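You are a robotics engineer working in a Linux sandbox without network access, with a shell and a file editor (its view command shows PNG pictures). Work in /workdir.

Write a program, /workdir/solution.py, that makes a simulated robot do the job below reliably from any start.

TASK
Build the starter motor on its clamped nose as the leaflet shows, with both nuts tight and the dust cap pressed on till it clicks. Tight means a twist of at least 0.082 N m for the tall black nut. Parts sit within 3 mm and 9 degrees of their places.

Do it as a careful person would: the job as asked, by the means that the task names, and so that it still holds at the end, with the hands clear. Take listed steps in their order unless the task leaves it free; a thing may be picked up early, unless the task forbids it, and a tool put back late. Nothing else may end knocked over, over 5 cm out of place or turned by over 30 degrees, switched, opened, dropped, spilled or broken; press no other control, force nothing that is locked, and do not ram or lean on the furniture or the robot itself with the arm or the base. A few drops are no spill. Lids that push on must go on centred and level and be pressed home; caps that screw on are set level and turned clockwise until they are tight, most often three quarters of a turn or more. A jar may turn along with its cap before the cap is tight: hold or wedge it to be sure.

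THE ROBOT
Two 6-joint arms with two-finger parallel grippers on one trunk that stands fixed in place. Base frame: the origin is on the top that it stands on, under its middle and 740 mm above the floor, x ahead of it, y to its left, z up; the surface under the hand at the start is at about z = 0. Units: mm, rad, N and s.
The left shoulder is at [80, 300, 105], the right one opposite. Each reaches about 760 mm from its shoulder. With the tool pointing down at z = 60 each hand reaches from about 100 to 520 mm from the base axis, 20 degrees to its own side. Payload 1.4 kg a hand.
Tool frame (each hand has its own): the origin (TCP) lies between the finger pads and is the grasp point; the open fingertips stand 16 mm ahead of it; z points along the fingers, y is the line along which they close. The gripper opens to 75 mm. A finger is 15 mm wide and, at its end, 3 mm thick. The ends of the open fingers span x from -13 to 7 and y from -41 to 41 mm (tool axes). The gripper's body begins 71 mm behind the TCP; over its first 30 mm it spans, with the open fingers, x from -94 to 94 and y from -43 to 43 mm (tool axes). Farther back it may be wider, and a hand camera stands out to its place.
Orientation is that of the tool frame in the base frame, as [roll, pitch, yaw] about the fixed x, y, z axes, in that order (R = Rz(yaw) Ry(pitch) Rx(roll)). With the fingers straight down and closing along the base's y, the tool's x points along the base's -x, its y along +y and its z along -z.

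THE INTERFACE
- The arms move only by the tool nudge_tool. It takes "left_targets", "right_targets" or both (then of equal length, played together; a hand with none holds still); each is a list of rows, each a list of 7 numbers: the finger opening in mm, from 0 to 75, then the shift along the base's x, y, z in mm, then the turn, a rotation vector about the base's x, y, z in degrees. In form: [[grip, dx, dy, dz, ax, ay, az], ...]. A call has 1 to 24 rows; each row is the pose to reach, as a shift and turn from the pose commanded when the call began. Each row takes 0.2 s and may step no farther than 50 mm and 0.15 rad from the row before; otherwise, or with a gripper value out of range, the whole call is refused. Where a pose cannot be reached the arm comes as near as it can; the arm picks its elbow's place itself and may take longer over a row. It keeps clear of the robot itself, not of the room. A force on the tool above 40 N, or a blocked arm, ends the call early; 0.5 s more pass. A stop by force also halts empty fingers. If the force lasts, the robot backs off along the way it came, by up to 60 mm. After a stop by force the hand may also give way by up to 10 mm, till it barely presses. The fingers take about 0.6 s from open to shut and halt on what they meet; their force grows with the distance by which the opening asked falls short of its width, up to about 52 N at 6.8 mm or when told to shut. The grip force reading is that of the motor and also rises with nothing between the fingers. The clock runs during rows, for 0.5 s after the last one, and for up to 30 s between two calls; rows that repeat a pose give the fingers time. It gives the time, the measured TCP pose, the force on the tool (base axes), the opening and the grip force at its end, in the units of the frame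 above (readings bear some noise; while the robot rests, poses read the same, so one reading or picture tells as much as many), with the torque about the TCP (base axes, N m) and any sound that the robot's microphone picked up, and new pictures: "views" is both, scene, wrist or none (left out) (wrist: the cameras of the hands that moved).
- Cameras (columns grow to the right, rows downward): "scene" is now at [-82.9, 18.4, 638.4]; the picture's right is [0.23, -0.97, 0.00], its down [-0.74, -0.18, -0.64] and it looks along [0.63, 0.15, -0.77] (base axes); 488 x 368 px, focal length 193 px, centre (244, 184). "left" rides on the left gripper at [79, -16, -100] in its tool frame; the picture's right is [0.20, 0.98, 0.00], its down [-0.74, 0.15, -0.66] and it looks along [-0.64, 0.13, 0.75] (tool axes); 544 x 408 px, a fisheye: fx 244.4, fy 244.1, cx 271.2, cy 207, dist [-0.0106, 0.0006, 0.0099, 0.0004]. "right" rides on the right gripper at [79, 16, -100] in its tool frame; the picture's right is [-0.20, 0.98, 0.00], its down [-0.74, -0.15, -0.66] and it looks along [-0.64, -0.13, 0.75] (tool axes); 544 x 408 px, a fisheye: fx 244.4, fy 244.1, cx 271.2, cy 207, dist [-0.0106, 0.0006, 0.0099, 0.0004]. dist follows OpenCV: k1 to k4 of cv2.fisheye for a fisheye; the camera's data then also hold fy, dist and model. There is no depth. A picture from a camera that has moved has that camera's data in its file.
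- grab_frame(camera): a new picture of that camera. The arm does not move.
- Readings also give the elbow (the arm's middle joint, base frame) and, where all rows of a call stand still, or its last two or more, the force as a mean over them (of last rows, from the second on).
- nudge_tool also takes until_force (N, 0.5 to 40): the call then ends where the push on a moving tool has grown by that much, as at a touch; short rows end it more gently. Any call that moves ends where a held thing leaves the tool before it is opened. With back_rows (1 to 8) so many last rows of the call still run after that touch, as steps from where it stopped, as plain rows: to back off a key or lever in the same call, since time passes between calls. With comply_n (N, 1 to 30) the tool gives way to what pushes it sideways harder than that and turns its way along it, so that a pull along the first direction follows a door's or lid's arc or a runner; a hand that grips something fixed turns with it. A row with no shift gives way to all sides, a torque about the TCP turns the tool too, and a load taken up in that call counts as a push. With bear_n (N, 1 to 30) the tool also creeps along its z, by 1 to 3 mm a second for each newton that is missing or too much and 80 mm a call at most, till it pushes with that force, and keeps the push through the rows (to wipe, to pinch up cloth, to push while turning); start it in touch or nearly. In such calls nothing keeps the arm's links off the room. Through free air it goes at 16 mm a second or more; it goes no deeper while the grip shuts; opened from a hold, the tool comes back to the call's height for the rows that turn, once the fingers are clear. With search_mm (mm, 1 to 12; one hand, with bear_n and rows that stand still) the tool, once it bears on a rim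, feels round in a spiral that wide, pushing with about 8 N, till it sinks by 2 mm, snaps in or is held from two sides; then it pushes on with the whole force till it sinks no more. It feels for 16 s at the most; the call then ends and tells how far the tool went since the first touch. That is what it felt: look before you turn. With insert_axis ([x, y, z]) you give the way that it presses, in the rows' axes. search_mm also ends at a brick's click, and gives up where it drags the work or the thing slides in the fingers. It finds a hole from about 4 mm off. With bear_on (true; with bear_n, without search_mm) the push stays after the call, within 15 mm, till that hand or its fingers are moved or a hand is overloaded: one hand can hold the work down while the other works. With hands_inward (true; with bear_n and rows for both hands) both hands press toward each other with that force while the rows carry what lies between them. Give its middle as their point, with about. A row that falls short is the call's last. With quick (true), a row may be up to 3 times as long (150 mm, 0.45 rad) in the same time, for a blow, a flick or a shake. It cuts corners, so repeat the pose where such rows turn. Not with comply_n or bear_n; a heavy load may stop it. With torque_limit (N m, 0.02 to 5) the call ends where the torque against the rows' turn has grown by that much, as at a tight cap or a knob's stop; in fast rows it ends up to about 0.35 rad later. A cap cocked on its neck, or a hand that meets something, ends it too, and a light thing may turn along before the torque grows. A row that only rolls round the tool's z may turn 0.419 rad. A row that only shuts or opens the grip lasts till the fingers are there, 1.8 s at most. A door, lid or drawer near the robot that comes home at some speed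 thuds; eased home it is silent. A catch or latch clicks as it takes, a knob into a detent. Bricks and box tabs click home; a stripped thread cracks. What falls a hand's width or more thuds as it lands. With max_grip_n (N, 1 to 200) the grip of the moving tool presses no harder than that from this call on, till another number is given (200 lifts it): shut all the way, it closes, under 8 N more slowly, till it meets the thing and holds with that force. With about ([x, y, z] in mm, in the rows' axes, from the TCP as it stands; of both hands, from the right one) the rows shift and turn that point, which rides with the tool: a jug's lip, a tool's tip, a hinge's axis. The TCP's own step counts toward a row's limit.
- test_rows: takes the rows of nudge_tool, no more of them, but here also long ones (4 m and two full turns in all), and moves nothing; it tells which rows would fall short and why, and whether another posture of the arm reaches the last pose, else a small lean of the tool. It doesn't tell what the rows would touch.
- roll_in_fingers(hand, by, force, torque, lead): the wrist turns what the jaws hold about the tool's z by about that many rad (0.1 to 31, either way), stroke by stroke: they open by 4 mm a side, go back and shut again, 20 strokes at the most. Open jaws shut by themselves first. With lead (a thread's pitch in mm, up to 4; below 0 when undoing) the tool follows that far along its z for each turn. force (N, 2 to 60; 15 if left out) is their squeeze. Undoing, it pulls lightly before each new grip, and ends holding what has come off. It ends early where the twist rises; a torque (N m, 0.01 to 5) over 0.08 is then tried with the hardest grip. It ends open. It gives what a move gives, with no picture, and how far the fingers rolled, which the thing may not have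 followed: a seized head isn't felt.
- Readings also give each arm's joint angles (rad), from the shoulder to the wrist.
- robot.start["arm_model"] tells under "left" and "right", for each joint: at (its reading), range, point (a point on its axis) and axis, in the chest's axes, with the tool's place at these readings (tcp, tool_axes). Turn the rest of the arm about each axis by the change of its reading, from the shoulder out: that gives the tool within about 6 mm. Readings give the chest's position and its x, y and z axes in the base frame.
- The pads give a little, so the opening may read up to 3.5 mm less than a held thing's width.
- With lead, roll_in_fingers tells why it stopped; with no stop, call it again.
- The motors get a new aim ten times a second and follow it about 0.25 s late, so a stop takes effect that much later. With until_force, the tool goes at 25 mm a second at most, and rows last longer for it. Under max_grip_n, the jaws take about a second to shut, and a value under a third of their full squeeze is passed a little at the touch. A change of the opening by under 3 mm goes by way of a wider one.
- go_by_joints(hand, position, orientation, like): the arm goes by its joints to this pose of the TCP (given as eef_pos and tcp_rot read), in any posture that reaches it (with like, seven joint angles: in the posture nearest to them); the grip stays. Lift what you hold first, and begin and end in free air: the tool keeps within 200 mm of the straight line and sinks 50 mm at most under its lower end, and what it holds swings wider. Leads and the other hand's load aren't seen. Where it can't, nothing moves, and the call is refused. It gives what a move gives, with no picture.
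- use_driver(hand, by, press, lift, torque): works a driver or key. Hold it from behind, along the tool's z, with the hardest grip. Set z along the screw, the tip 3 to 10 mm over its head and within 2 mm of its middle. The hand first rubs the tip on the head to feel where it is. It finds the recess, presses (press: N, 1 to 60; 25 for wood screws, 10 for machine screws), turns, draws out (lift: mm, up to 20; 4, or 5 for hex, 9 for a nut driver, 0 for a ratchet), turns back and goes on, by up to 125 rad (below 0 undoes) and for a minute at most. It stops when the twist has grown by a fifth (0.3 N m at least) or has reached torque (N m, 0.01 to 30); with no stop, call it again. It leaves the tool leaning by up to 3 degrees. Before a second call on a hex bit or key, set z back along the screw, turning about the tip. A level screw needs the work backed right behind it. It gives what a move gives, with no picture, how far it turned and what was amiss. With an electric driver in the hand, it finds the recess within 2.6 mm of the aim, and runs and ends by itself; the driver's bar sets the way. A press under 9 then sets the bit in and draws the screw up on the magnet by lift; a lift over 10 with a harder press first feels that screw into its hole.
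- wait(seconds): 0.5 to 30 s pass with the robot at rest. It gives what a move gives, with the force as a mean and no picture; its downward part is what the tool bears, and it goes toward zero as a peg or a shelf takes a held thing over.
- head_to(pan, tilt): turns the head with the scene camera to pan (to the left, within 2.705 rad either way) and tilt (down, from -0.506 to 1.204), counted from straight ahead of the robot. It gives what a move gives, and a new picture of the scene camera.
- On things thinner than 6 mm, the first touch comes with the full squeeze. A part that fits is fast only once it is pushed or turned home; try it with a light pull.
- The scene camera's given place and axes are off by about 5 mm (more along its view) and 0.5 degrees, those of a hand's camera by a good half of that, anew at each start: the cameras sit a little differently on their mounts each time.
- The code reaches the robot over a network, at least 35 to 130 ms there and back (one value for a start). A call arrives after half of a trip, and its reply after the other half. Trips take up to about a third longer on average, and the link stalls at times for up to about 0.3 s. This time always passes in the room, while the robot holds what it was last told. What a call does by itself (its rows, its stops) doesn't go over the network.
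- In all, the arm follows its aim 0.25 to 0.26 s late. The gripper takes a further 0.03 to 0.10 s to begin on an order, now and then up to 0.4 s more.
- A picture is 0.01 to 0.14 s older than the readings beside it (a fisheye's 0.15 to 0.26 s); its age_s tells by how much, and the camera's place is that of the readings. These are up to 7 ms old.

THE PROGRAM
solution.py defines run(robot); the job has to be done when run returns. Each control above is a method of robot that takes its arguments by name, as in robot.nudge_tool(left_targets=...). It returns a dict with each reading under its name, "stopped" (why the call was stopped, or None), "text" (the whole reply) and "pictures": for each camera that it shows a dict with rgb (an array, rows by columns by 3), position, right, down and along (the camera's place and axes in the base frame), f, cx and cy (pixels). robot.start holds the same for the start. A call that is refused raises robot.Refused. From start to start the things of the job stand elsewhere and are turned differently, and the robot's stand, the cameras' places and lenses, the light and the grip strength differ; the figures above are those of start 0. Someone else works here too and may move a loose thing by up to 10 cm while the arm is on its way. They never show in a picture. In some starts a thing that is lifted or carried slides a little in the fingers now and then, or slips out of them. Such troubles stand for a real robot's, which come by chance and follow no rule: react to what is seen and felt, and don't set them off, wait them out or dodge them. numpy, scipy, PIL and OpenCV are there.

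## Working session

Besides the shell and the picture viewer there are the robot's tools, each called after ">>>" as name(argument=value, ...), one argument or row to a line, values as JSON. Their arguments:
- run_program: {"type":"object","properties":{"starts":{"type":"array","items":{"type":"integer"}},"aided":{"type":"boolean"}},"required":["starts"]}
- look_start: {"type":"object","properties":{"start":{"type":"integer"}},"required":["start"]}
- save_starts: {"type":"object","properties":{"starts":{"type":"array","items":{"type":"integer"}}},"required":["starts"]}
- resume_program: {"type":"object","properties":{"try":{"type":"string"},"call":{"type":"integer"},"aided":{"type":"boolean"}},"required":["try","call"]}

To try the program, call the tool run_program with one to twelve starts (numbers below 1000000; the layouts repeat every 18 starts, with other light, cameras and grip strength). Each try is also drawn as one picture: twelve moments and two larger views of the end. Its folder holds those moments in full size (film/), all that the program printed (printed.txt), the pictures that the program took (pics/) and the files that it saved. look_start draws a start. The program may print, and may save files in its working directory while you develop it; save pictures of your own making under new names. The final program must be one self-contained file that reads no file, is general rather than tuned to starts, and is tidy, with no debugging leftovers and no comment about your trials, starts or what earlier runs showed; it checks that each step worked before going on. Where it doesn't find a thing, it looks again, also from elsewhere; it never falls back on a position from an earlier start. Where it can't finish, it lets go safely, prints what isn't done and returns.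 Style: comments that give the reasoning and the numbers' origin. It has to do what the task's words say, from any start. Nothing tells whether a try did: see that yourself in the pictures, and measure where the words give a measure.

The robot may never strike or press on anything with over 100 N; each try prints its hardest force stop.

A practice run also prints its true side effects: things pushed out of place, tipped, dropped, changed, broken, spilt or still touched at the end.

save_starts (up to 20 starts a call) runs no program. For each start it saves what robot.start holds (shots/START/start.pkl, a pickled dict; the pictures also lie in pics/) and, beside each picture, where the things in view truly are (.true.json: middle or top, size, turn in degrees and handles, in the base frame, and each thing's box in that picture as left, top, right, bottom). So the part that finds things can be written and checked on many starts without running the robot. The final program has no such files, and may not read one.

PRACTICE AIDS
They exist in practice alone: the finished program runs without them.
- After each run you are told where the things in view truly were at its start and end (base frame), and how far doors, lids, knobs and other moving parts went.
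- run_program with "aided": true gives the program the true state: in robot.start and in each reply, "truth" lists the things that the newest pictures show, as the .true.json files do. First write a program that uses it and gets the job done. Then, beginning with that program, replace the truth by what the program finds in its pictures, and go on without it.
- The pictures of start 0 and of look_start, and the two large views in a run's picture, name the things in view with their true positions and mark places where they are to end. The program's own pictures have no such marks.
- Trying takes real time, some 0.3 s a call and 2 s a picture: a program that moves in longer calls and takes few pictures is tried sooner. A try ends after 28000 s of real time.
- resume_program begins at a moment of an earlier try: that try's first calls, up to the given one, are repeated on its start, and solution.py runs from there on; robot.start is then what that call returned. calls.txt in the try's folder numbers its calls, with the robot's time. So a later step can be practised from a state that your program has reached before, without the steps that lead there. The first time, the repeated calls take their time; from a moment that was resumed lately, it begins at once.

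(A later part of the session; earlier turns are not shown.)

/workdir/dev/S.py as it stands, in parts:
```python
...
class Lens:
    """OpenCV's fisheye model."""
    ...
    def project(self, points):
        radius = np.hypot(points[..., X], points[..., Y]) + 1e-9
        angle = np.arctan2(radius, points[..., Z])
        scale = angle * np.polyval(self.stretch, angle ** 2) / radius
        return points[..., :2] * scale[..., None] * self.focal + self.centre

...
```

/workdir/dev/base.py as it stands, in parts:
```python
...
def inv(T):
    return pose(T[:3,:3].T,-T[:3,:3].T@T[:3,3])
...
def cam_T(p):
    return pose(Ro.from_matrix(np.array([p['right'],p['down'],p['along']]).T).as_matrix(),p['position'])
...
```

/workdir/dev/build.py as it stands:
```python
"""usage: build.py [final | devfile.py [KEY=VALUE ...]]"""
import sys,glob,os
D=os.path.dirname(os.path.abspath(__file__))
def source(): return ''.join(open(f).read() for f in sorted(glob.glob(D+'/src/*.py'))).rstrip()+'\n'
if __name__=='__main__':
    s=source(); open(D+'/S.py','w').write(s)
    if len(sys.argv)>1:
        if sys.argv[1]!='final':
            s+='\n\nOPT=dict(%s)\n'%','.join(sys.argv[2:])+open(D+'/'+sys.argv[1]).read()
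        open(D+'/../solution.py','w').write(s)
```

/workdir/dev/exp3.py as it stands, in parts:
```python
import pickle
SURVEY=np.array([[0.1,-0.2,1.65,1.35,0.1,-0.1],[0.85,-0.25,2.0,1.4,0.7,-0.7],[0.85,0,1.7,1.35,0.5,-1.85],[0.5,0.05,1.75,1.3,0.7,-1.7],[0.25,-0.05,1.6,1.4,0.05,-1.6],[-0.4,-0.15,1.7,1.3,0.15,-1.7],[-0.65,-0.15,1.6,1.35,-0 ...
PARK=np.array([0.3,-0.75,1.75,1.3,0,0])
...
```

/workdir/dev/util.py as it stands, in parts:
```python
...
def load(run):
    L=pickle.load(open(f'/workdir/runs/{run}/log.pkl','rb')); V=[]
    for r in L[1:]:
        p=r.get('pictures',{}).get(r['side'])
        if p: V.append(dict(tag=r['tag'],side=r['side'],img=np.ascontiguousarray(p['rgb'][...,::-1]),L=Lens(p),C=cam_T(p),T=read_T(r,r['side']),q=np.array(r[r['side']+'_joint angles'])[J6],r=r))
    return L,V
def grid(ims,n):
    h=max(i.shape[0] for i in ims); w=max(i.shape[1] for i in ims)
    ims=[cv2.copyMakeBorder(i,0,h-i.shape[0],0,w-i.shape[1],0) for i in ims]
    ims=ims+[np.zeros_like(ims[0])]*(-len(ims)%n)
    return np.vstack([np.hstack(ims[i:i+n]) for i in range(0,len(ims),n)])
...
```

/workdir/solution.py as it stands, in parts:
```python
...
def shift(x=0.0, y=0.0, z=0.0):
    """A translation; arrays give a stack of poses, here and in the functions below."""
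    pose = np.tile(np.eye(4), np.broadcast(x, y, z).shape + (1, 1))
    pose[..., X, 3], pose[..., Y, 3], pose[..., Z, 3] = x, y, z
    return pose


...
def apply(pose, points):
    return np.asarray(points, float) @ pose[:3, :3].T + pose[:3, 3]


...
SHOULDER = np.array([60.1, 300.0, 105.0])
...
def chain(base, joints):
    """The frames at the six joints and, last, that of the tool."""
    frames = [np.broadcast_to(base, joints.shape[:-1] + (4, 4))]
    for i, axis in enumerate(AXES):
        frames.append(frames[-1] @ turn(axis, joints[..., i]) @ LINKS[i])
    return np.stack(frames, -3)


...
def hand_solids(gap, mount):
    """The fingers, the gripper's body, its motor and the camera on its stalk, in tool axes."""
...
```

```bash
cd /workdir/dev && sed -i 's/\[-0.8,-0.4,2.35,0.35,0.8,-1.0\]/[-0.8,-0.5,2.15,0.65,0.75,-1.0]/; s/\[0.85,-0.25,2.0,1.4,0.7,-0.7\]/[0.85,-0.3,1.95,1.4,0.7,-0.7]/' exp3.py && python build.py exp3.py && cd .. && export OMP_NUM_THREADS=1 && python -c "
from solution import *
B=shift(*SHOULDER); mt=shift(79,-16,-100); HP=np.vstack([s.corners for s in hand_solids(75,mt)])
W=[np.array([0,.435,1.26,1.45,0,0]),*SURVEY,PARK]
print([np.vstack([apply(T,HP) for T in chain(B,a+(b-a)*np.linspace(0,1,20)[:,None])[:,6]])[:,2].min().round() for a,b in zip(W,W[1:])])
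"
```

```text
[np.float64(118.0), np.float64(169.0), np.float64(176.0), np.float64(180.0), np.float64(171.0), np.float64(177.0), np.float64(184.0), np.float64(168.0), np.float64(168.0), np.float64(176.0), np.float64(173.0), np.float64(173.0), np.float64(172.0), np.float64(172.0)]
```

>>> run_program(
  starts=[0,1,2,3,4,5,6,7,8,9,10,11],
  aided=true,
)

```text
start 0: the program ran to its end; ended at 81 s after 56 calls; force stops 0; side effects: none; picture: runs/006_start0/film.png
truly, at the start (base frame, mm): large black bearing middle [139.0, 47.0, 5.0], turned 107.0 degrees; green starter gasket middle [299.0, 285.0, 12.0], turned -53.0 degrees; starter armature middle [449.0, 260.0, 54.0], turned -116.0 degrees; black magnet can middle [179.0, 196.0, 25.0], turned -141.0 degrees; brown brush plate middle [285.0, 155.0, 5.0], turned -111.0 degrees; carbon brush middle [530.0, -155.0, 8.0], turned -92.0 degrees; carbon brush middle [506.0, -309.0, 8.0], turned -94.0 degrees; alloy end cover middle [383.0, -115.0, 14.0], turned 37.0 degrees; small blue bearing middle [459.0, -254.0, 5.0], turned 140.0 degrees; steel stud washer middle [258.0, -92.0, 15.0], turned -62.0 degrees; steel stud washer middle [278.0, -131.0, 15.0], turned -62.0 degrees; tall black nut middle [404.0, 111.0, 6.0], turned -113.0 degrees; tall black nut middle [594.0, -311.0, 6.0], turned -128.0 degrees; orange dust cap middle [303.0, -259.0, 7.0], turned -56.0 degrees; armature holder middle [378.0, 185.0, 16.0], turned -90.0 degrees; gasket rest middle [299.0, 285.0, 6.0], turned -53.0 degrees
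truly, at the end (base frame, mm): large black bearing middle [139.0, 47.0, 5.0], turned 107.0 degrees; green starter gasket middle [299.0, 285.0, 12.0], turned -53.0 degrees; starter armature middle [449.0, 260.0, 54.0], turned -116.0 degrees; black magnet can middle [179.0, 196.0, 25.0], turned -141.0 degrees; brown brush plate middle [285.0, 155.0, 5.0], turned -111.0 degrees; carbon brush middle [530.0, -155.0, 8.0], turned -92.0 degrees; carbon brush middle [506.0, -309.0, 8.0], turned -94.0 degrees; carbon brush middle [512.0, -218.0, 8.0], turned 7.0 degrees; red thrust washer middle [237.0, -53.0, 15.0], turned -62.0 degrees; alloy end cover middle [383.0, -115.0, 14.0], turned 37.0 degrees; small blue bearing middle [459.0, -254.0, 5.0], turned 140.0 degrees; tall black nut middle [594.0, -311.0, 6.0], turned -128.0 degrees; orange dust cap middle [303.0, -259.0, 7.0], turned -56.0 degrees; copper lighting coil middle [263.0, -360.0, 15.0], turned 174.0 degrees; green charging coil middle [263.0, -430.0, 15.0], turned -177.0 degrees; copper lighting coil middle [323.0, -395.0, 15.0], turned 177.0 degrees

start 1: the program ran to its end; ended at 80 s after 56 calls; force stops 0; side effects: none; picture: runs/006_start1/film.png
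truly, at the start (base frame, mm): large black bearing middle [125.0, -66.0, 5.0], turned -37.0 degrees; green starter gasket middle [171.0, 252.0, 12.0], turned -88.0 degrees; starter armature middle [347.0, 213.0, 54.0], turned 93.0 degrees; black magnet can middle [416.0, 293.0, 25.0], turned -90.0 degrees; brown brush plate middle [159.0, 124.0, 5.0], turned 100.0 degrees; carbon brush middle [364.0, 123.0, 8.0], turned 154.0 degrees; carbon brush middle [13.0, -154.0, 8.0], turned -126.0 degrees; carbon brush middle [366.0, -242.0, 8.0], turned -29.0 degrees; red thrust washer middle [274.0, -111.0, 15.0], turned -104.0 degrees; alloy end cover middle [372.0, -124.0, 14.0], turned -67.0 degrees; small blue bearing middle [366.0, -284.0, 5.0], turned 37.0 degrees; steel stud washer middle [263.0, -153.0, 15.0], turned -104.0 degrees; steel stud washer middle [253.0, -196.0, 15.0], turned -104.0 degrees; tall black nut middle [337.0, 33.0, 6.0], turned 157.0 degrees; tall black nut middle [528.0, -243.0, 6.0], turned 148.0 degrees; orange dust cap middle [94.0, -141.0, 7.0], turned 137.0 degrees
truly, at the end (base frame, mm): large black bearing middle [125.0, -66.0, 5.0], turned -37.0 degrees; green starter gasket middle [171.0, 252.0, 12.0], turned -88.0 degrees; starter armature middle [347.0, 213.0, 54.0], turned 93.0 degrees; black magnet can middle [416.0, 293.0, 25.0], turned -90.0 degrees; brown brush plate middle [159.0, 124.0, 5.0], turned 100.0 degrees; carbon brush middle [13.0, -154.0, 8.0], turned -126.0 degrees; carbon brush middle [136.0, -21.0, 8.0], turned -38.0 degrees; carbon brush middle [366.0, -242.0, 8.0], turned -29.0 degrees; alloy end cover middle [372.0, -124.0, 14.0], turned -67.0 degrees; small blue bearing middle [366.0, -284.0,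 5.0], turned 37.0 degrees; tall black nut middle [528.0, -243.0, 6.0], turned 148.0 degrees; orange dust cap middle [94.0, -141.0, 7.0], turned 137.0 degrees; copper lighting coil middle [223.0, -395.0, 15.0], turned 177.0 degrees; copper lighting coil middle [163.0, -360.0, 15.0], turned 174.0 degrees; green charging coil middle [163.0, -430.0, 15.0], turned -177.0 degrees; green charging coil middle [223.0, -465.0, 15.0], turned -173.0 degrees

start 2: the program ran to its end; ended at 81 s after 56 calls; force stops 0; side effects: none; picture: runs/006_start2/film.png
truly, at the start (base frame, mm): large black bearing middle [449.0, 161.0, 5.0], turned 49.0 degrees; green starter gasket middle [257.0, 391.0, 12.0], turned -106.0 degrees; starter armature middle [275.0, 264.0, 54.0], turned -108.0 degrees; black magnet can middle [167.0, 180.0, 25.0], turned 177.0 degrees; brown brush plate middle [471.0, 285.0, 5.0], turned 95.0 degrees; carbon brush middle [345.0, -117.0, 8.0], turned -34.0 degrees; carbon brush middle [322.0, 290.0, 8.0], turned -176.0 degrees; carbon brush middle [352.0, 26.0, 8.0], turned 58.0 degrees; alloy end cover middle [240.0, 78.0, 14.0], turned -83.0 degrees; small blue bearing middle [489.0, 45.0, 5.0], turned 124.0 degrees; steel stud washer middle [278.0, -53.0, 15.0], turned -113.0 degrees; tall black nut middle [389.0, -188.0, 6.0], turned -75.0 degrees; tall black nut middle [307.0, -226.0, 6.0], turned 122.0 degrees; orange dust cap middle [469.0, -112.0, 7.0], turned 109.0 degrees; armature holder middle [378.0, 285.0, 16.0], turned -90.0 degrees; five-pole core middle [435.0, -326.0, 6.0], turned -76.0 degrees
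truly, at the end (base frame, mm): large black bearing middle [449.0, 161.0, 5.0], turned 49.0 degrees; green starter gasket middle [257.0, 391.0, 12.0], turned -106.0 degrees; starter armature middle [275.0, 264.0, 54.0], turned -108.0 degrees; black magnet can middle [167.0, 180.0, 25.0], turned 177.0 degrees; brown brush plate middle [471.0, 285.0, 5.0], turned 95.0 degrees; carbon brush middle [322.0, 290.0, 8.0], turned -176.0 degrees; alloy end cover middle [240.0, 78.0, 14.0], turned -83.0 degrees; small blue bearing middle [489.0, 45.0, 5.0], turned 124.0 degrees; tall black nut middle [389.0, -188.0, 6.0], turned -75.0 degrees; tall black nut middle [307.0, -226.0, 6.0], turned 122.0 degrees; orange dust cap middle [469.0, -112.0, 7.0], turned 109.0 degrees; gasket rest middle [257.0, 391.0, 6.0], turned -106.0 degrees; green charging coil middle [263.0, -330.0, 15.0], turned -177.0 degrees; cream source coil middle [264.0, -400.0, 18.0], turned -176.0 degrees; copper lighting coil middle [263.0, -260.0, 15.0], turned 174.0 degrees; green charging coil middle [323.0, -365.0, 15.0], turned -173.0 degrees

start 3: the program ran to its end; ended at 78 s after 56 calls; force stops 0; side effects: none; picture: runs/006_start3/film.png
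truly, at the start (base frame, mm): large black bearing middle [492.0, -8.0, 5.0], turned -117.0 degrees; green starter gasket middle [220.0, 289.0, 12.0], turned -110.0 degrees; starter armature middle [282.0, -57.0, 54.0], turned -28.0 degrees; black magnet can middle [194.0, 184.0, 25.0], turned 105.0 degrees; brown brush plate middle [396.0, 288.0, 5.0], turned -164.0 degrees; carbon brush middle [340.0, -281.0, 8.0], turned -113.0 degrees; carbon brush middle [281.0, -162.0, 8.0], turned 57.0 degrees; carbon brush middle [297.0, 110.0, 8.0], turned 111.0 degrees; red thrust washer middle [394.0, -89.0, 15.0], turned -123.0 degrees; alloy end cover middle [135.0, -51.0, 14.0], turned -51.0 degrees; small blue bearing middle [487.0, -92.0, 5.0], turned 79.0 degrees; steel stud washer middle [370.0, -127.0, 15.0], turned -123.0 degrees; steel stud washer middle [347.0, -164.0, 15.0], turned -123.0 degrees; tall black nut middle [500.0, 127.0, 6.0], turned 24.0 degrees; tall black nut middle [550.0, -218.0, 6.0], turned 106.0 degrees; orange dust cap middle [227.0, -158.0, 7.0], turned -86.0 degrees
truly, at the end (base frame, mm): large black bearing middle [492.0, -8.0, 5.0], turned -117.0 degrees; green starter gasket middle [220.0, 289.0, 12.0], turned -110.0 degrees; starter armature middle [282.0, -57.0, 54.0], turned -28.0 degrees; black magnet can middle [194.0, 184.0, 25.0], turned 105.0 degrees; brown brush plate middle [396.0, 288.0, 5.0], turned -164.0 degrees; carbon brush middle [340.0, -281.0, 8.0], turned -113.0 degrees; carbon brush middle [207.0, 18.0, 8.0], turned -89.0 degrees; red thrust washer middle [394.0, -89.0, 15.0], turned -123.0 degrees; alloy end cover middle [135.0, -51.0, 14.0], turned -51.0 degrees; small blue bearing middle [487.0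, -92.0, 5.0], turned 79.0 degrees; steel stud washer middle [370.0, -127.0, 15.0], turned -123.0 degrees; steel stud washer middle [347.0, -164.0, 15.0], turned -123.0 degrees; tall black nut middle [550.0, -218.0, 6.0], turned 106.0 degrees; orange dust cap middle [227.0, -158.0, 7.0], turned -86.0 degrees; copper lighting coil middle [263.0, -360.0, 15.0], turned 174.0 degrees; green charging coil middle [263.0, -430.0, 15.0], turned -177.0 degrees

start 4: the program ran to its end; ended at 79 s after 56 calls; force stops 0; side effects: none; picture: runs/006_start4/film.png
truly, at the start (base frame, mm): large black bearing middle [254.0, -119.0, 5.0], turned -170.0 degrees; green starter gasket middle [336.0, 291.0, 12.0], turned -94.0 degrees; starter armature middle [314.0, -55.0, 54.0], turned -120.0 degrees; black magnet can middle [489.0, 309.0, 25.0], turned -81.0 degrees; brown brush plate middle [158.0, 117.0, 5.0], turned 145.0 degrees; carbon brush middle [434.0, -33.0, 8.0], turned -160.0 degrees; carbon brush middle [369.0, -83.0, 8.0], turned -79.0 degrees; red thrust washer middle [314.0, -141.0, 15.0], turned -84.0 degrees; alloy end cover middle [446.0, -108.0, 14.0], turned -40.0 degrees; small blue bearing middle [105.0, -67.0, 5.0], turned 179.0 degrees; steel stud washer middle [318.0, -185.0, 15.0], turned -84.0 degrees; steel stud washer middle [323.0, -229.0, 15.0], turned -84.0 degrees; tall black nut middle [308.0, 116.0, 6.0], turned 90.0 degrees; orange dust cap middle [433.0, -238.0, 7.0], turned -92.0 degrees; gasket rest middle [336.0, 291.0, 6.0], turned -94.0 degrees; armature holder middle [378.0, 185.0, 16.0], turned -90.0 degrees
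truly, at the end (base frame, mm): large black bearing middle [254.0, -119.0, 5.0], turned -170.0 degrees; green starter gasket middle [336.0, 291.0, 12.0], turned -94.0 degrees; starter armature middle [314.0, -55.0, 54.0], turned -120.0 degrees; black magnet can middle [489.0, 309.0, 25.0], turned -81.0 degrees; brown brush plate middle [158.0, 117.0, 5.0], turned 145.0 degrees; carbon brush middle [434.0, -33.0, 8.0], turned -160.0 degrees; carbon brush middle [369.0, -83.0, 8.0], turned -79.0 degrees; carbon brush middle [174.0, -3.0, 8.0], turned -82.0 degrees; carbon brush middle [186.0, -177.0, 8.0], turned -90.0 degrees; alloy end cover middle [446.0, -108.0, 14.0], turned -40.0 degrees; small blue bearing middle [105.0, -67.0, 5.0], turned 179.0 degrees; steel stud washer middle [318.0, -185.0, 15.0], turned -84.0 degrees; steel stud washer middle [323.0, -229.0, 15.0], turned -84.0 degrees; tall black nut middle [229.0, 31.0, 6.0], turned 142.0 degrees; orange dust cap middle [433.0, -238.0, 7.0], turned -92.0 degrees; copper lighting coil middle [263.0, -360.0, 15.0], turned 174.0 degrees

start 5: the program ran to its end; ended at 79 s after 56 calls; force stops 0; side effects: none; picture: runs/006_start5/film.png
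truly, at the start (base frame, mm): large black bearing middle [368.0, 293.0, 5.0], turned 115.0 degrees; green starter gasket middle [246.0, 288.0, 12.0], turned -93.0 degrees; starter armature middle [314.0, -25.0, 60.0], turned -164.0 degrees; black magnet can middle [478.0, -51.0, 25.0], turned -175.0 degrees; brown brush plate middle [145.0, 0.0, 5.0], turned -52.0 degrees; carbon brush middle [403.0, -94.0, 8.0], turned -135.0 degrees; red thrust washer middle [253.0, -100.0, 15.0], turned -75.0 degrees; alloy end cover middle [435.0, -174.0, 14.0], turned 151.0 degrees; small blue bearing middle [464.0, 55.0, 5.0], turned -95.0 degrees; steel stud washer middle [265.0, -143.0, 15.0], turned -75.0 degrees; steel stud washer middle [276.0, -185.0, 15.0], turned -75.0 degrees; tall black nut middle [472.0, -272.0, 6.0], turned -59.0 degrees; tall black nut middle [437.0, 130.0, 6.0], turned 51.0 degrees; orange dust cap middle [170.0, -186.0, 7.0], turned 171.0 degrees; armature holder middle [378.0, 185.0, 16.0], turned -90.0 degrees; copper lighting coil middle [323.0, -395.0, 15.0], turned 177.0 degrees
truly, at the end (base frame, mm): large black bearing middle [368.0, 293.0, 5.0], turned 115.0 degrees; green starter gasket middle [246.0, 288.0, 12.0], turned -93.0 degrees; starter armature middle [314.0, -25.0, 60.0], turned -164.0 degrees; black magnet can middle [478.0, -51.0, 25.0], turned -175.0 degrees; brown brush plate middle [145.0, 0.0, 5.0], turned -52.0 degrees; carbon brush middle [227.0, 5.0, 8.0], turned 68.0 degrees; carbon brush middle [403.0, -94.0, 8.0], turned -135.0 degrees; carbon brush middle [266.0, -25.0, 8.0], turned -117.0 degrees; carbon brush middle [184.0, -74.0, 8.0], turned 160.0 degrees; red thrust washer middle [253.0, -100.0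, 15.0], turned -75.0 degrees; alloy end cover middle [435.0, -174.0, 14.0], turned 151.0 degrees; small blue bearing middle [464.0, 55.0, 5.0], turned -95.0 degrees; steel stud washer middle [265.0, -143.0, 15.0], turned -75.0 degrees; steel stud washer middle [276.0, -185.0, 15.0], turned -75.0 degrees; tall black nut middle [472.0, -272.0, 6.0], turned -59.0 degrees; orange dust cap middle [170.0, -186.0, 7.0], turned 171.0 degrees

start 6: the program ran to its end; ended at 78 s after 56 calls; force stops 0; side effects: none; picture: runs/006_start6/film.png
truly, at the start (base frame, mm): large black bearing middle [433.0, -30.0, 5.0], turned 128.0 degrees; green starter gasket middle [310.0, 299.0, 12.0], turned -89.0 degrees; starter armature middle [265.0, 22.0, 54.0], turned 137.0 degrees; black magnet can middle [508.0, 319.0, 25.0], turned -65.0 degrees; brown brush plate middle [107.0, 148.0, 5.0], turned 35.0 degrees; carbon brush middle [415.0, -239.0, 8.0], turned 141.0 degrees; carbon brush middle [492.0, 74.0, 8.0], turned 64.0 degrees; carbon brush middle [360.0, 110.0, 8.0], turned 8.0 degrees; carbon brush middle [319.0, -270.0, 8.0], turned 104.0 degrees; red thrust washer middle [281.0, -102.0, 15.0], turned -117.0 degrees; alloy end cover middle [433.0, -144.0, 14.0], turned -150.0 degrees; small blue bearing middle [498.0, -315.0, 5.0], turned -30.0 degrees; steel stud washer middle [260.0, -141.0, 15.0], turned -117.0 degrees; steel stud washer middle [240.0, -180.0, 15.0], turned -117.0 degrees; tall black nut middle [431.0, 97.0, 6.0], turned 149.0 degrees; tall black nut middle [326.0, 120.0, 6.0], turned 128.0 degrees
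truly, at the end (base frame, mm): large black bearing middle [433.0, -30.0, 5.0], turned 128.0 degrees; green starter gasket middle [310.0, 299.0, 12.0], turned -89.0 degrees; starter armature middle [265.0, 22.0, 54.0], turned 137.0 degrees; black magnet can middle [508.0, 319.0, 25.0], turned -65.0 degrees; brown brush plate middle [107.0, 148.0, 5.0], turned 35.0 degrees; carbon brush middle [415.0, -239.0, 8.0], turned 141.0 degrees; carbon brush middle [492.0, 74.0, 8.0], turned 64.0 degrees; carbon brush middle [319.0, -270.0, 8.0], turned 104.0 degrees; alloy end cover middle [433.0, -144.0, 14.0], turned -150.0 degrees; small blue bearing middle [498.0, -315.0, 5.0], turned -30.0 degrees; orange dust cap middle [346.0, -230.0, 7.0], turned 89.0 degrees; copper lighting coil middle [263.0, -360.0, 15.0], turned 174.0 degrees; green charging coil middle [263.0, -430.0, 15.0], turned -177.0 degrees; copper lighting coil middle [323.0, -395.0, 15.0], turned 177.0 degrees; green charging coil middle [323.0, -465.0, 15.0], turned -173.0 degrees; cream source coil middle [264.0, -500.0, 18.0], turned -176.0 degrees

start 7: the program ran to its end; ended at 78 s after 56 calls; force stops 0; side effects: none; picture: runs/006_start7/film.png
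truly, at the start (base frame, mm): large black bearing middle [240.0, 158.0, 5.0], turned -173.0 degrees; green starter gasket middle [248.0, 273.0, 12.0], turned -89.0 degrees; starter armature middle [480.0, 83.0, 54.0], turned 150.0 degrees; black magnet can middle [444.0, 292.0, 25.0], turned -163.0 degrees; brown brush plate middle [478.0, 191.0, 5.0], turned -79.0 degrees; carbon brush middle [420.0, -195.0, 8.0], turned 133.0 degrees; carbon brush middle [596.0, -242.0, 8.0], turned 106.0 degrees; carbon brush middle [410.0, 13.0, 8.0], turned 166.0 degrees; carbon brush middle [264.0, 102.0, 8.0], turned 81.0 degrees; red thrust washer middle [258.0, -144.0, 15.0], turned -85.0 degrees; alloy end cover middle [424.0, -121.0, 14.0], turned -88.0 degrees; steel stud washer middle [262.0, -188.0, 15.0], turned -85.0 degrees; steel stud washer middle [266.0, -231.0, 15.0], turned -85.0 degrees; tall black nut middle [478.0, -78.0, 6.0], turned -31.0 degrees; tall black nut middle [447.0, 4.0, 6.0], turned 148.0 degrees; orange dust cap middle [495.0, -26.0, 7.0], turned 169.0 degrees
truly, at the end (base frame, mm): large black bearing middle [240.0, 158.0, 5.0], turned -173.0 degrees; green starter gasket middle [248.0, 273.0, 12.0], turned -89.0 degrees; starter armature middle [480.0, 83.0, 54.0], turned 150.0 degrees; black magnet can middle [444.0, 292.0, 25.0], turned -163.0 degrees; brown brush plate middle [478.0, 191.0, 5.0], turned -79.0 degrees; carbon brush middle [420.0, -195.0, 8.0], turned 133.0 degrees; carbon brush middle [596.0, -242.0, 8.0], turned 106.0 degrees; alloy end cover middle [424.0, -121.0, 14.0], turned -88.0 degrees; small blue bearing middle [622.0, -194.0, 5.0], turned -13.0 degrees; tall black nut middle [478.0, -78.0, 6.0], turned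 -31.0 degrees; tall black nut middle [447.0, 4.0, 6.0], turned 148.0 degrees; orange dust cap middle [495.0, -26.0, 7.0], turned 169.0 degrees; gasket rest middle [248.0, 273.0, 6.0], turned -89.0 degrees; copper lighting coil middle [263.0, -360.0, 15.0], turned 174.0 degrees; green charging coil middle [263.0, -430.0, 15.0], turned -177.0 degrees; copper lighting coil middle [323.0, -395.0, 15.0], turned 177.0 degrees

start 8: the program ran to its end; ended at 79 s after 56 calls; force stops 0; side effects: none; picture: runs/006_start8/film.png
truly, at the start (base frame, mm): large black bearing middle [200.0, 485.0, 5.0], turned -14.0 degrees; green starter gasket middle [268.0, 558.0, 12.0], turned -90.0 degrees; starter armature middle [431.0, 170.0, 54.0], turned -50.0 degrees; black magnet can middle [108.0, 535.0, 25.0], turned 50.0 degrees; brown brush plate middle [198.0, 383.0, 5.0], turned -41.0 degrees; carbon brush middle [499.0, 41.0, 8.0], turned 136.0 degrees; carbon brush middle [464.0, 309.0, 8.0], turned 2.0 degrees; carbon brush middle [274.0, 383.0, 8.0], turned 159.0 degrees; red thrust washer middle [352.0, 127.0, 15.0], turned -94.0 degrees; alloy end cover middle [125.0, 163.0, 14.0], turned 65.0 degrees; small blue bearing middle [420.0, 89.0, 5.0], turned 54.0 degrees; steel stud washer middle [350.0, 83.0, 15.0], turned -94.0 degrees; steel stud washer middle [347.0, 39.0, 15.0], turned -94.0 degrees; tall black nut middle [285.0, 480.0, 6.0], turned 51.0 degrees; tall black nut middle [452.0, 21.0, 6.0], turned 138.0 degrees; orange dust cap middle [322.0, 193.0, 7.0], turned 112.0 degrees
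truly, at the end (base frame, mm): large black bearing middle [200.0, 485.0, 5.0], turned -14.0 degrees; green starter gasket middle [268.0, 558.0, 12.0], turned -90.0 degrees; starter armature middle [431.0, 170.0, 54.0], turned -50.0 degrees; black magnet can middle [108.0, 535.0, 25.0], turned 50.0 degrees; brown brush plate middle [198.0, 383.0, 5.0], turned -41.0 degrees; carbon brush middle [499.0, 41.0, 8.0], turned 136.0 degrees; carbon brush middle [274.0, 383.0, 8.0], turned 159.0 degrees; alloy end cover middle [125.0, 163.0, 14.0], turned 65.0 degrees; tall black nut middle [285.0, 480.0, 6.0], turned 51.0 degrees; tall black nut middle [452.0, 21.0, 6.0], turned 138.0 degrees; orange dust cap middle [322.0, 193.0, 7.0], turned 112.0 degrees; cream source coil middle [264.0, -200.0, 18.0], turned -176.0 degrees; green charging coil middle [323.0, -165.0, 15.0], turned -173.0 degrees; green charging coil middle [263.0, -130.0, 15.0], turned -177.0 degrees; armature holder middle [378.0, 485.0, 16.0], turned -90.0 degrees; slotted washer holder middle [273.0, -565.0, 7.0], turned -90.0 degrees

start 9: the program ran to its end; ended at 80 s after 56 calls; force stops 0; side effects: none; picture: runs/006_start9/film.png
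truly, at the start (base frame, mm): large black bearing middle [255.0, 177.0, 5.0], turned 150.0 degrees; green starter gasket middle [158.0, 158.0, 12.0], turned -103.0 degrees; starter armature middle [408.0, 39.0, 19.0], turned -49.0 degrees; black magnet can middle [555.0, 316.0, 25.0], turned 161.0 degrees; brown brush plate middle [495.0, -6.0, 5.0], turned -114.0 degrees; carbon brush middle [305.0, -190.0, 8.0], turned 153.0 degrees; carbon brush middle [373.0, -101.0, 8.0], turned 40.0 degrees; carbon brush middle [501.0, -183.0, 8.0], turned -16.0 degrees; carbon brush middle [256.0, -74.0, 8.0], turned 139.0 degrees; red thrust washer middle [412.0, -155.0, 15.0], turned -87.0 degrees; alloy end cover middle [149.0, 24.0, 14.0], turned -128.0 degrees; small blue bearing middle [498.0, -270.0, 5.0], turned 142.0 degrees; steel stud washer middle [414.0, -199.0, 15.0], turned -87.0 degrees; steel stud washer middle [417.0, -243.0, 15.0], turned -87.0 degrees; tall black nut middle [303.0, -116.0, 6.0], turned -72.0 degrees; tall black nut middle [307.0, -255.0, 6.0], turned 69.0 degrees
truly, at the end (base frame, mm): large black bearing middle [255.0, 177.0, 5.0], turned 150.0 degrees; green starter gasket middle [158.0, 158.0, 12.0], turned -103.0 degrees; starter armature middle [408.0, 39.0, 19.0], turned -49.0 degrees; black magnet can middle [555.0, 316.0, 25.0], turned 161.0 degrees; brown brush plate middle [495.0, -6.0, 5.0], turned -114.0 degrees; carbon brush middle [305.0, -190.0, 8.0], turned 153.0 degrees; carbon brush middle [373.0, -101.0, 8.0], turned 40.0 degrees; carbon brush middle [501.0, -183.0, 8.0], turned -16.0 degrees; red thrust washer middle [412.0, -155.0, 15.0], turned -87.0 degrees; alloy end cover middle [149.0, 24.0, 14.0],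 turned -128.0 degrees; small blue bearing middle [498.0, -270.0, 5.0], turned 142.0 degrees; steel stud washer middle [414.0, -199.0, 15.0], turned -87.0 degrees; steel stud washer middle [417.0, -243.0, 15.0], turned -87.0 degrees; tall black nut middle [307.0, -255.0, 6.0], turned 69.0 degrees; orange dust cap middle [605.0, -243.0, 7.0], turned 51.0 degrees; copper lighting coil middle [263.0, -360.0, 15.0], turned 174.0 degrees

start 10: the program ran to its end; ended at 78 s after 56 calls; force stops 0; side effects: none; picture: runs/006_start10/film.png
truly, at the start (base frame, mm): large black bearing middle [492.0, 152.0, 5.0], turned -83.0 degrees; green starter gasket middle [191.0, 176.0, 12.0], turned -122.0 degrees; starter armature middle [306.0, 81.0, 60.0], turned 157.0 degrees; black magnet can middle [397.0, 298.0, 25.0], turned 99.0 degrees; brown brush plate middle [250.0, -98.0, 5.0], turned 0.0 degrees; carbon brush middle [318.0, -324.0, 8.0], turned 61.0 degrees; carbon brush middle [504.0, -259.0, 8.0], turned -44.0 degrees; red thrust washer middle [426.0, -78.0, 15.0], turned -98.0 degrees; alloy end cover middle [207.0, -205.0, 14.0], turned 17.0 degrees; small blue bearing middle [496.0, -153.0, 5.0], turned -172.0 degrees; steel stud washer middle [419.0, -122.0, 15.0], turned -98.0 degrees; steel stud washer middle [413.0, -165.0, 15.0], turned -98.0 degrees; tall black nut middle [290.0, -215.0, 6.0], turned 7.0 degrees; orange dust cap middle [464.0, 25.0, 7.0], turned -58.0 degrees; armature holder middle [378.0, 185.0, 16.0], turned -90.0 degrees; copper lighting coil middle [323.0, -395.0, 15.0], turned 177.0 degrees
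truly, at the end (base frame, mm): green starter gasket middle [191.0, 176.0, 12.0], turned -122.0 degrees; starter armature middle [306.0, 81.0, 60.0], turned 157.0 degrees; black magnet can middle [397.0, 298.0, 25.0], turned 99.0 degrees; brown brush plate middle [250.0, -98.0, 5.0], turned 0.0 degrees; carbon brush middle [239.0, 46.0, 8.0], turned 45.0 degrees; carbon brush middle [318.0, -324.0, 8.0], turned 61.0 degrees; carbon brush middle [504.0, -259.0, 8.0], turned -44.0 degrees; red thrust washer middle [426.0, -78.0, 15.0], turned -98.0 degrees; alloy end cover middle [207.0, -205.0, 14.0], turned 17.0 degrees; small blue bearing middle [496.0, -153.0, 5.0], turned -172.0 degrees; steel stud washer middle [419.0, -122.0, 15.0], turned -98.0 degrees; steel stud washer middle [413.0, -165.0, 15.0], turned -98.0 degrees; tall black nut middle [290.0, -215.0, 6.0], turned 7.0 degrees; orange dust cap middle [464.0, 25.0, 7.0], turned -58.0 degrees; copper lighting coil middle [263.0, -360.0, 15.0], turned 174.0 degrees; green charging coil middle [263.0, -430.0, 15.0], turned -177.0 degrees

start 11: the program ran to its end; ended at 79 s after 56 calls; force stops 0; side effects: none; picture: runs/006_start11/film.png
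truly, at the start (base frame, mm): large black bearing middle [139.0, 169.0, 5.0], turned 48.0 degrees; green starter gasket middle [281.0, 284.0, 12.0], turned -69.0 degrees; starter armature middle [186.0, -13.0, 54.0], turned 102.0 degrees; black magnet can middle [461.0, 163.0, 25.0], turned 106.0 degrees; brown brush plate middle [252.0, 124.0, 5.0], turned -177.0 degrees; carbon brush middle [350.0, 268.0, 8.0], turned 21.0 degrees; carbon brush middle [238.0, -308.0, 8.0], turned -79.0 degrees; carbon brush middle [471.0, -218.0, 8.0], turned 47.0 degrees; red thrust washer middle [324.0, -108.0, 15.0], turned -93.0 degrees; alloy end cover middle [198.0, -147.0, 14.0], turned -24.0 degrees; small blue bearing middle [392.0, -183.0, 5.0], turned 87.0 degrees; steel stud washer middle [322.0, -152.0, 15.0], turned -93.0 degrees; steel stud washer middle [319.0, -196.0, 15.0], turned -93.0 degrees; tall black nut middle [407.0, -228.0, 6.0], turned -32.0 degrees; tall black nut middle [612.0, -248.0, 6.0], turned -166.0 degrees; orange dust cap middle [366.0, -315.0, 7.0], turned -91.0 degrees
truly, at the end (base frame, mm): large black bearing middle [139.0, 169.0, 5.0], turned 48.0 degrees; green starter gasket middle [281.0, 284.0, 12.0], turned -69.0 degrees; starter armature middle [186.0, -13.0, 54.0], turned 102.0 degrees; black magnet can middle [461.0, 163.0, 25.0], turned 106.0 degrees; brown brush plate middle [252.0, 124.0, 5.0], turned -177.0 degrees; carbon brush middle [350.0, 268.0, 8.0], turned 21.0 degrees; carbon brush middle [238.0, -308.0, 8.0], turned -79.0 degrees; carbon brush middle [119.0, -177.0, 8.0], turned 77.0 degrees; carbon brush middle [471.0, -218.0, 8.0], turned 47.0 degrees; alloy end cover middle [198.0, -147.0, 14.0], turned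 -24.0 degrees; small blue bearing middle [392.0, -183.0, 5.0], turned 87.0 degrees; steel stud washer middle [322.0, -152.0, 15.0], turned -93.0 degrees; steel stud washer middle [319.0, -196.0, 15.0], turned -93.0 degrees; tall black nut middle [407.0, -228.0, 6.0], turned -32.0 degrees; tall black nut middle [612.0, -248.0, 6.0], turned -166.0 degrees; orange dust cap middle [366.0, -315.0, 7.0], turned -91.0 degrees
```

```bash
cd /workdir/dev && export OMP_NUM_THREADS=1 && python -c "
from util import *
ims=[]
for s,I in ((1,(1,4,7,10)),(8,(2,6,11,20)),(9,(13,14,17,25))):
    L=pickle.load(open(f'../runs/006_start{s}/log.pkl','rb'))
    ims+=[cv2.resize(cv2.rotate(np.ascontiguousarray(L[i]['pictures'][L[i]['side']]['rgb'][...,::-1]),1),None,fx=.75,fy=.75,interpolation=3) for i in I]
cv2.imwrite('../tmp/a.png',grid(ims,4))
print((cv2.imread('../runs/006_start9/pics/003_left.png')[...,::-1]==L[1]['pictures']['left']['rgb']).mean())
"; ls ../runs/006_start9/pics | head -12
```

```text
1.0
000_left.json
000_left.png
000_right.json
000_right.png
000_scene.json
000_scene.png
003_left.json
003_left.png
006_left.json
006_left.png
008_left.json
008_left.png
```

View /workdir/tmp/a.png

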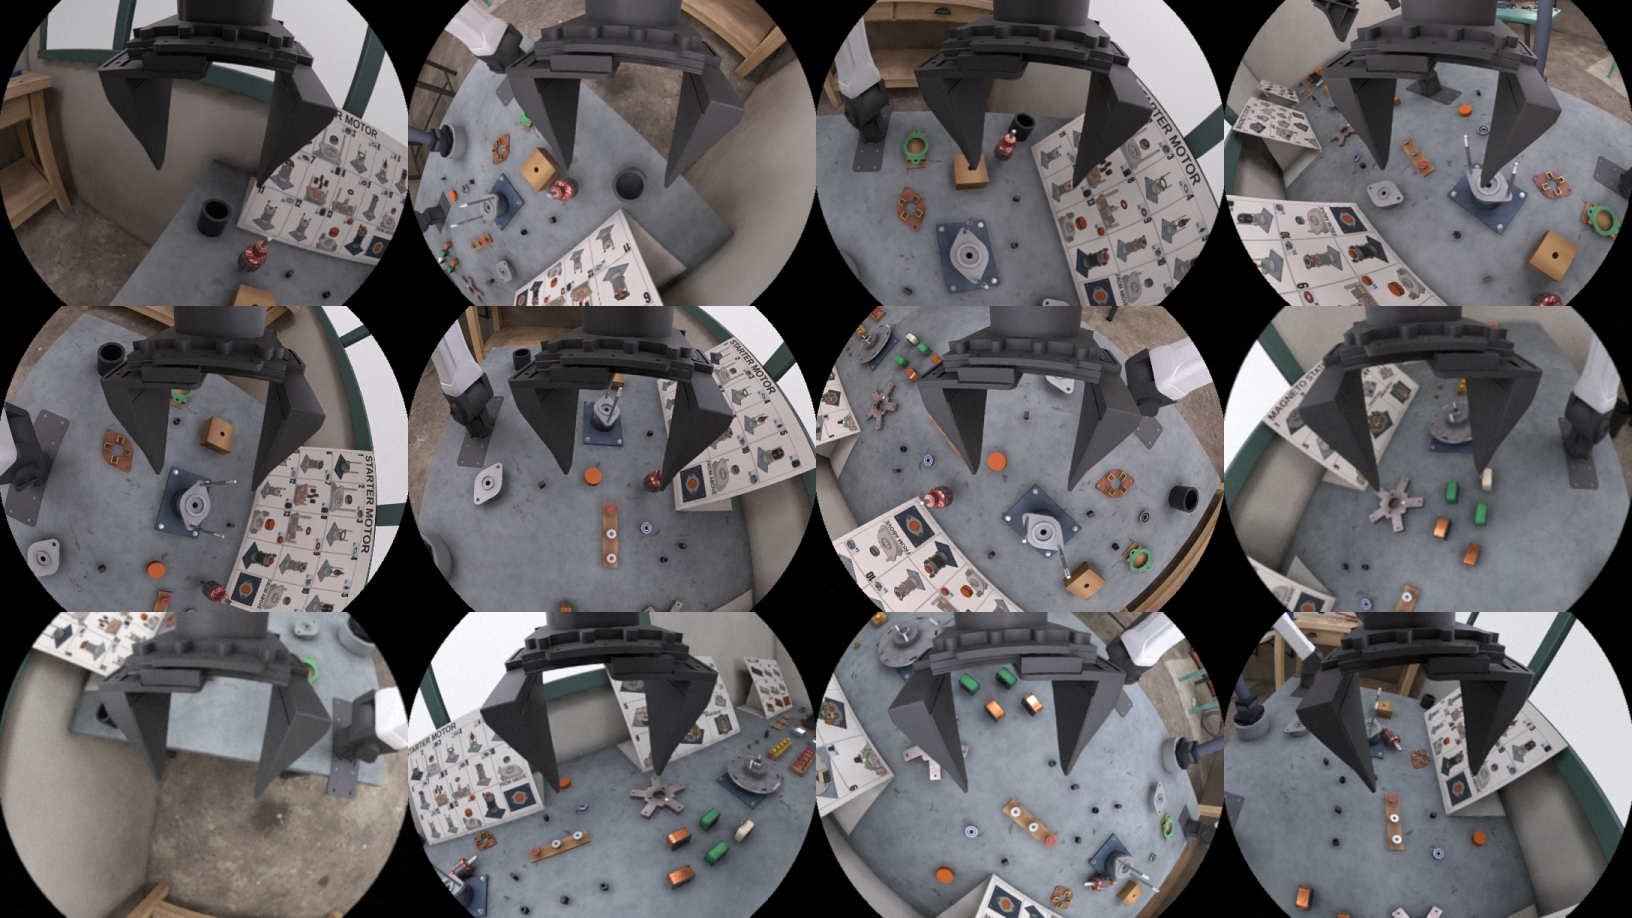

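```bash
cd /workdir/dev && export OMP_NUM_THREADS=1 && cat > t.py <<'EOF'
from util import *
ims=[]
gx,gy=np.meshgrid(np.arange(150,440,8.),np.arange(-300,300,8.)); G=np.c_[gx.ravel(),gy.ravel(),0*gx.ravel()]
for s in range(12):
    L=pickle.load(open(f'../runs/006_start{s}/log.pkl','rb')); out={'left':[],'right':[]}
    for i,r in enumerate(L[1:-1]):
        p=r['pictures'][r['side']]; l=np.log(cv2.GaussianBlur(p['rgb'].astype(np.float32),(0,0),1)+4); f=np.dstack([l.mean(2),l[...,0]-l[...,2],l[...,1]-(l[...,0]+l[...,2])/2])
        uv=Lens(p).project(apply(inv(cam_T(p)),G)).astype(int); uv=uv[(uv[:,1]>0)&(uv[:,1]<160)&(np.hypot(uv[:,0]-271,uv[:,1]-207)<255)]
        if len(uv)<200: continue
        m=np.median(f[uv[:,1],uv[:,0]],0); out[r['side']].append(m)
        if (s,i) in((1,9),(8,5),(5,18)):
            ims+=[cv2.rotate(np.clip(128+(f[...,k]-m[k])*g,0,255).astype(np.uint8),1) for k,g in enumerate((150,700,1400))]
    print(s,*[(np.mean(o,0).round(3),np.std(o,0).round(3)) for o in out.values()])
cv2.imwrite('../tmp/a.png',grid(ims,3))
EOF
python t.py | sed 's/array//g'
```

```text
0 (([ 4.979, -0.054,  0.003], dtype=float32), ([0.113, 0.006, 0.002], dtype=float32)) (([ 5.014, -0.106,  0.   ], dtype=float32), ([0.123, 0.004, 0.001], dtype=float32))
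1 (([ 4.761, -0.054, -0.024], dtype=float32), ([0.11 , 0.006, 0.002], dtype=float32)) (([ 4.859, -0.041, -0.014], dtype=float32), ([0.107, 0.005, 0.001], dtype=float32))
2 (([ 4.891, -0.085, -0.002], dtype=float32), ([0.149, 0.006, 0.002], dtype=float32)) (([ 4.791,  0.015, -0.011], dtype=float32), ([0.177, 0.003, 0.001], dtype=float32))
3 (([ 4.899, -0.059, -0.017], dtype=float32), ([0.1  , 0.006, 0.001], dtype=float32)) (([ 5.049, -0.11 ,  0.003], dtype=float32), ([0.124, 0.004, 0.001], dtype=float32))
4 (([ 4.816, -0.148, -0.   ], dtype=float32), ([0.114, 0.009, 0.002], dtype=float32)) (([ 4.781, -0.087, -0.   ], dtype=float32), ([0.114, 0.007, 0.001], dtype=float32))
5 (([ 4.889,  0.022, -0.007], dtype=float32), ([0.128, 0.005, 0.002], dtype=float32)) (([ 4.856, -0.006, -0.004], dtype=float32), ([0.116, 0.004, 0.001], dtype=float32))
6 (([ 4.757, -0.051,  0.003], dtype=float32), ([0.113, 0.006, 0.002], dtype=float32)) (([ 4.964, -0.135,  0.004], dtype=float32), ([0.105, 0.006, 0.001], dtype=float32))
7 (([ 4.978, -0.119, -0.019], dtype=float32), ([0.111, 0.006, 0.002], dtype=float32)) (([ 4.992, -0.032, -0.003], dtype=float32), ([0.101, 0.003, 0.001], dtype=float32))
8 (([ 4.735, -0.063, -0.024], dtype=float32), ([0.144, 0.004, 0.002], dtype=float32)) (([ 4.78 , -0.092, -0.014], dtype=float32), ([0.137, 0.008, 0.001], dtype=float32))
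9 (([ 4.916, -0.086, -0.   ], dtype=float32), ([0.118, 0.006, 0.002], dtype=float32)) (([ 5.019, -0.112, -0.011], dtype=float32), ([0.092, 0.005, 0.001], dtype=float32))
10 (([ 4.814, -0.113, -0.012], dtype=float32), ([0.108, 0.005, 0.001], dtype=float32)) (([ 4.853, -0.15 , -0.002], dtype=float32), ([0.106, 0.005, 0.001], dtype=float32))
11 (([ 4.739, -0.085, -0.011], dtype=float32), ([0.142, 0.009, 0.002], dtype=float32)) (([ 4.965, -0.068,  0.014], dtype=float32), ([0.111, 0.008, 0.001], dtype=float32))
```

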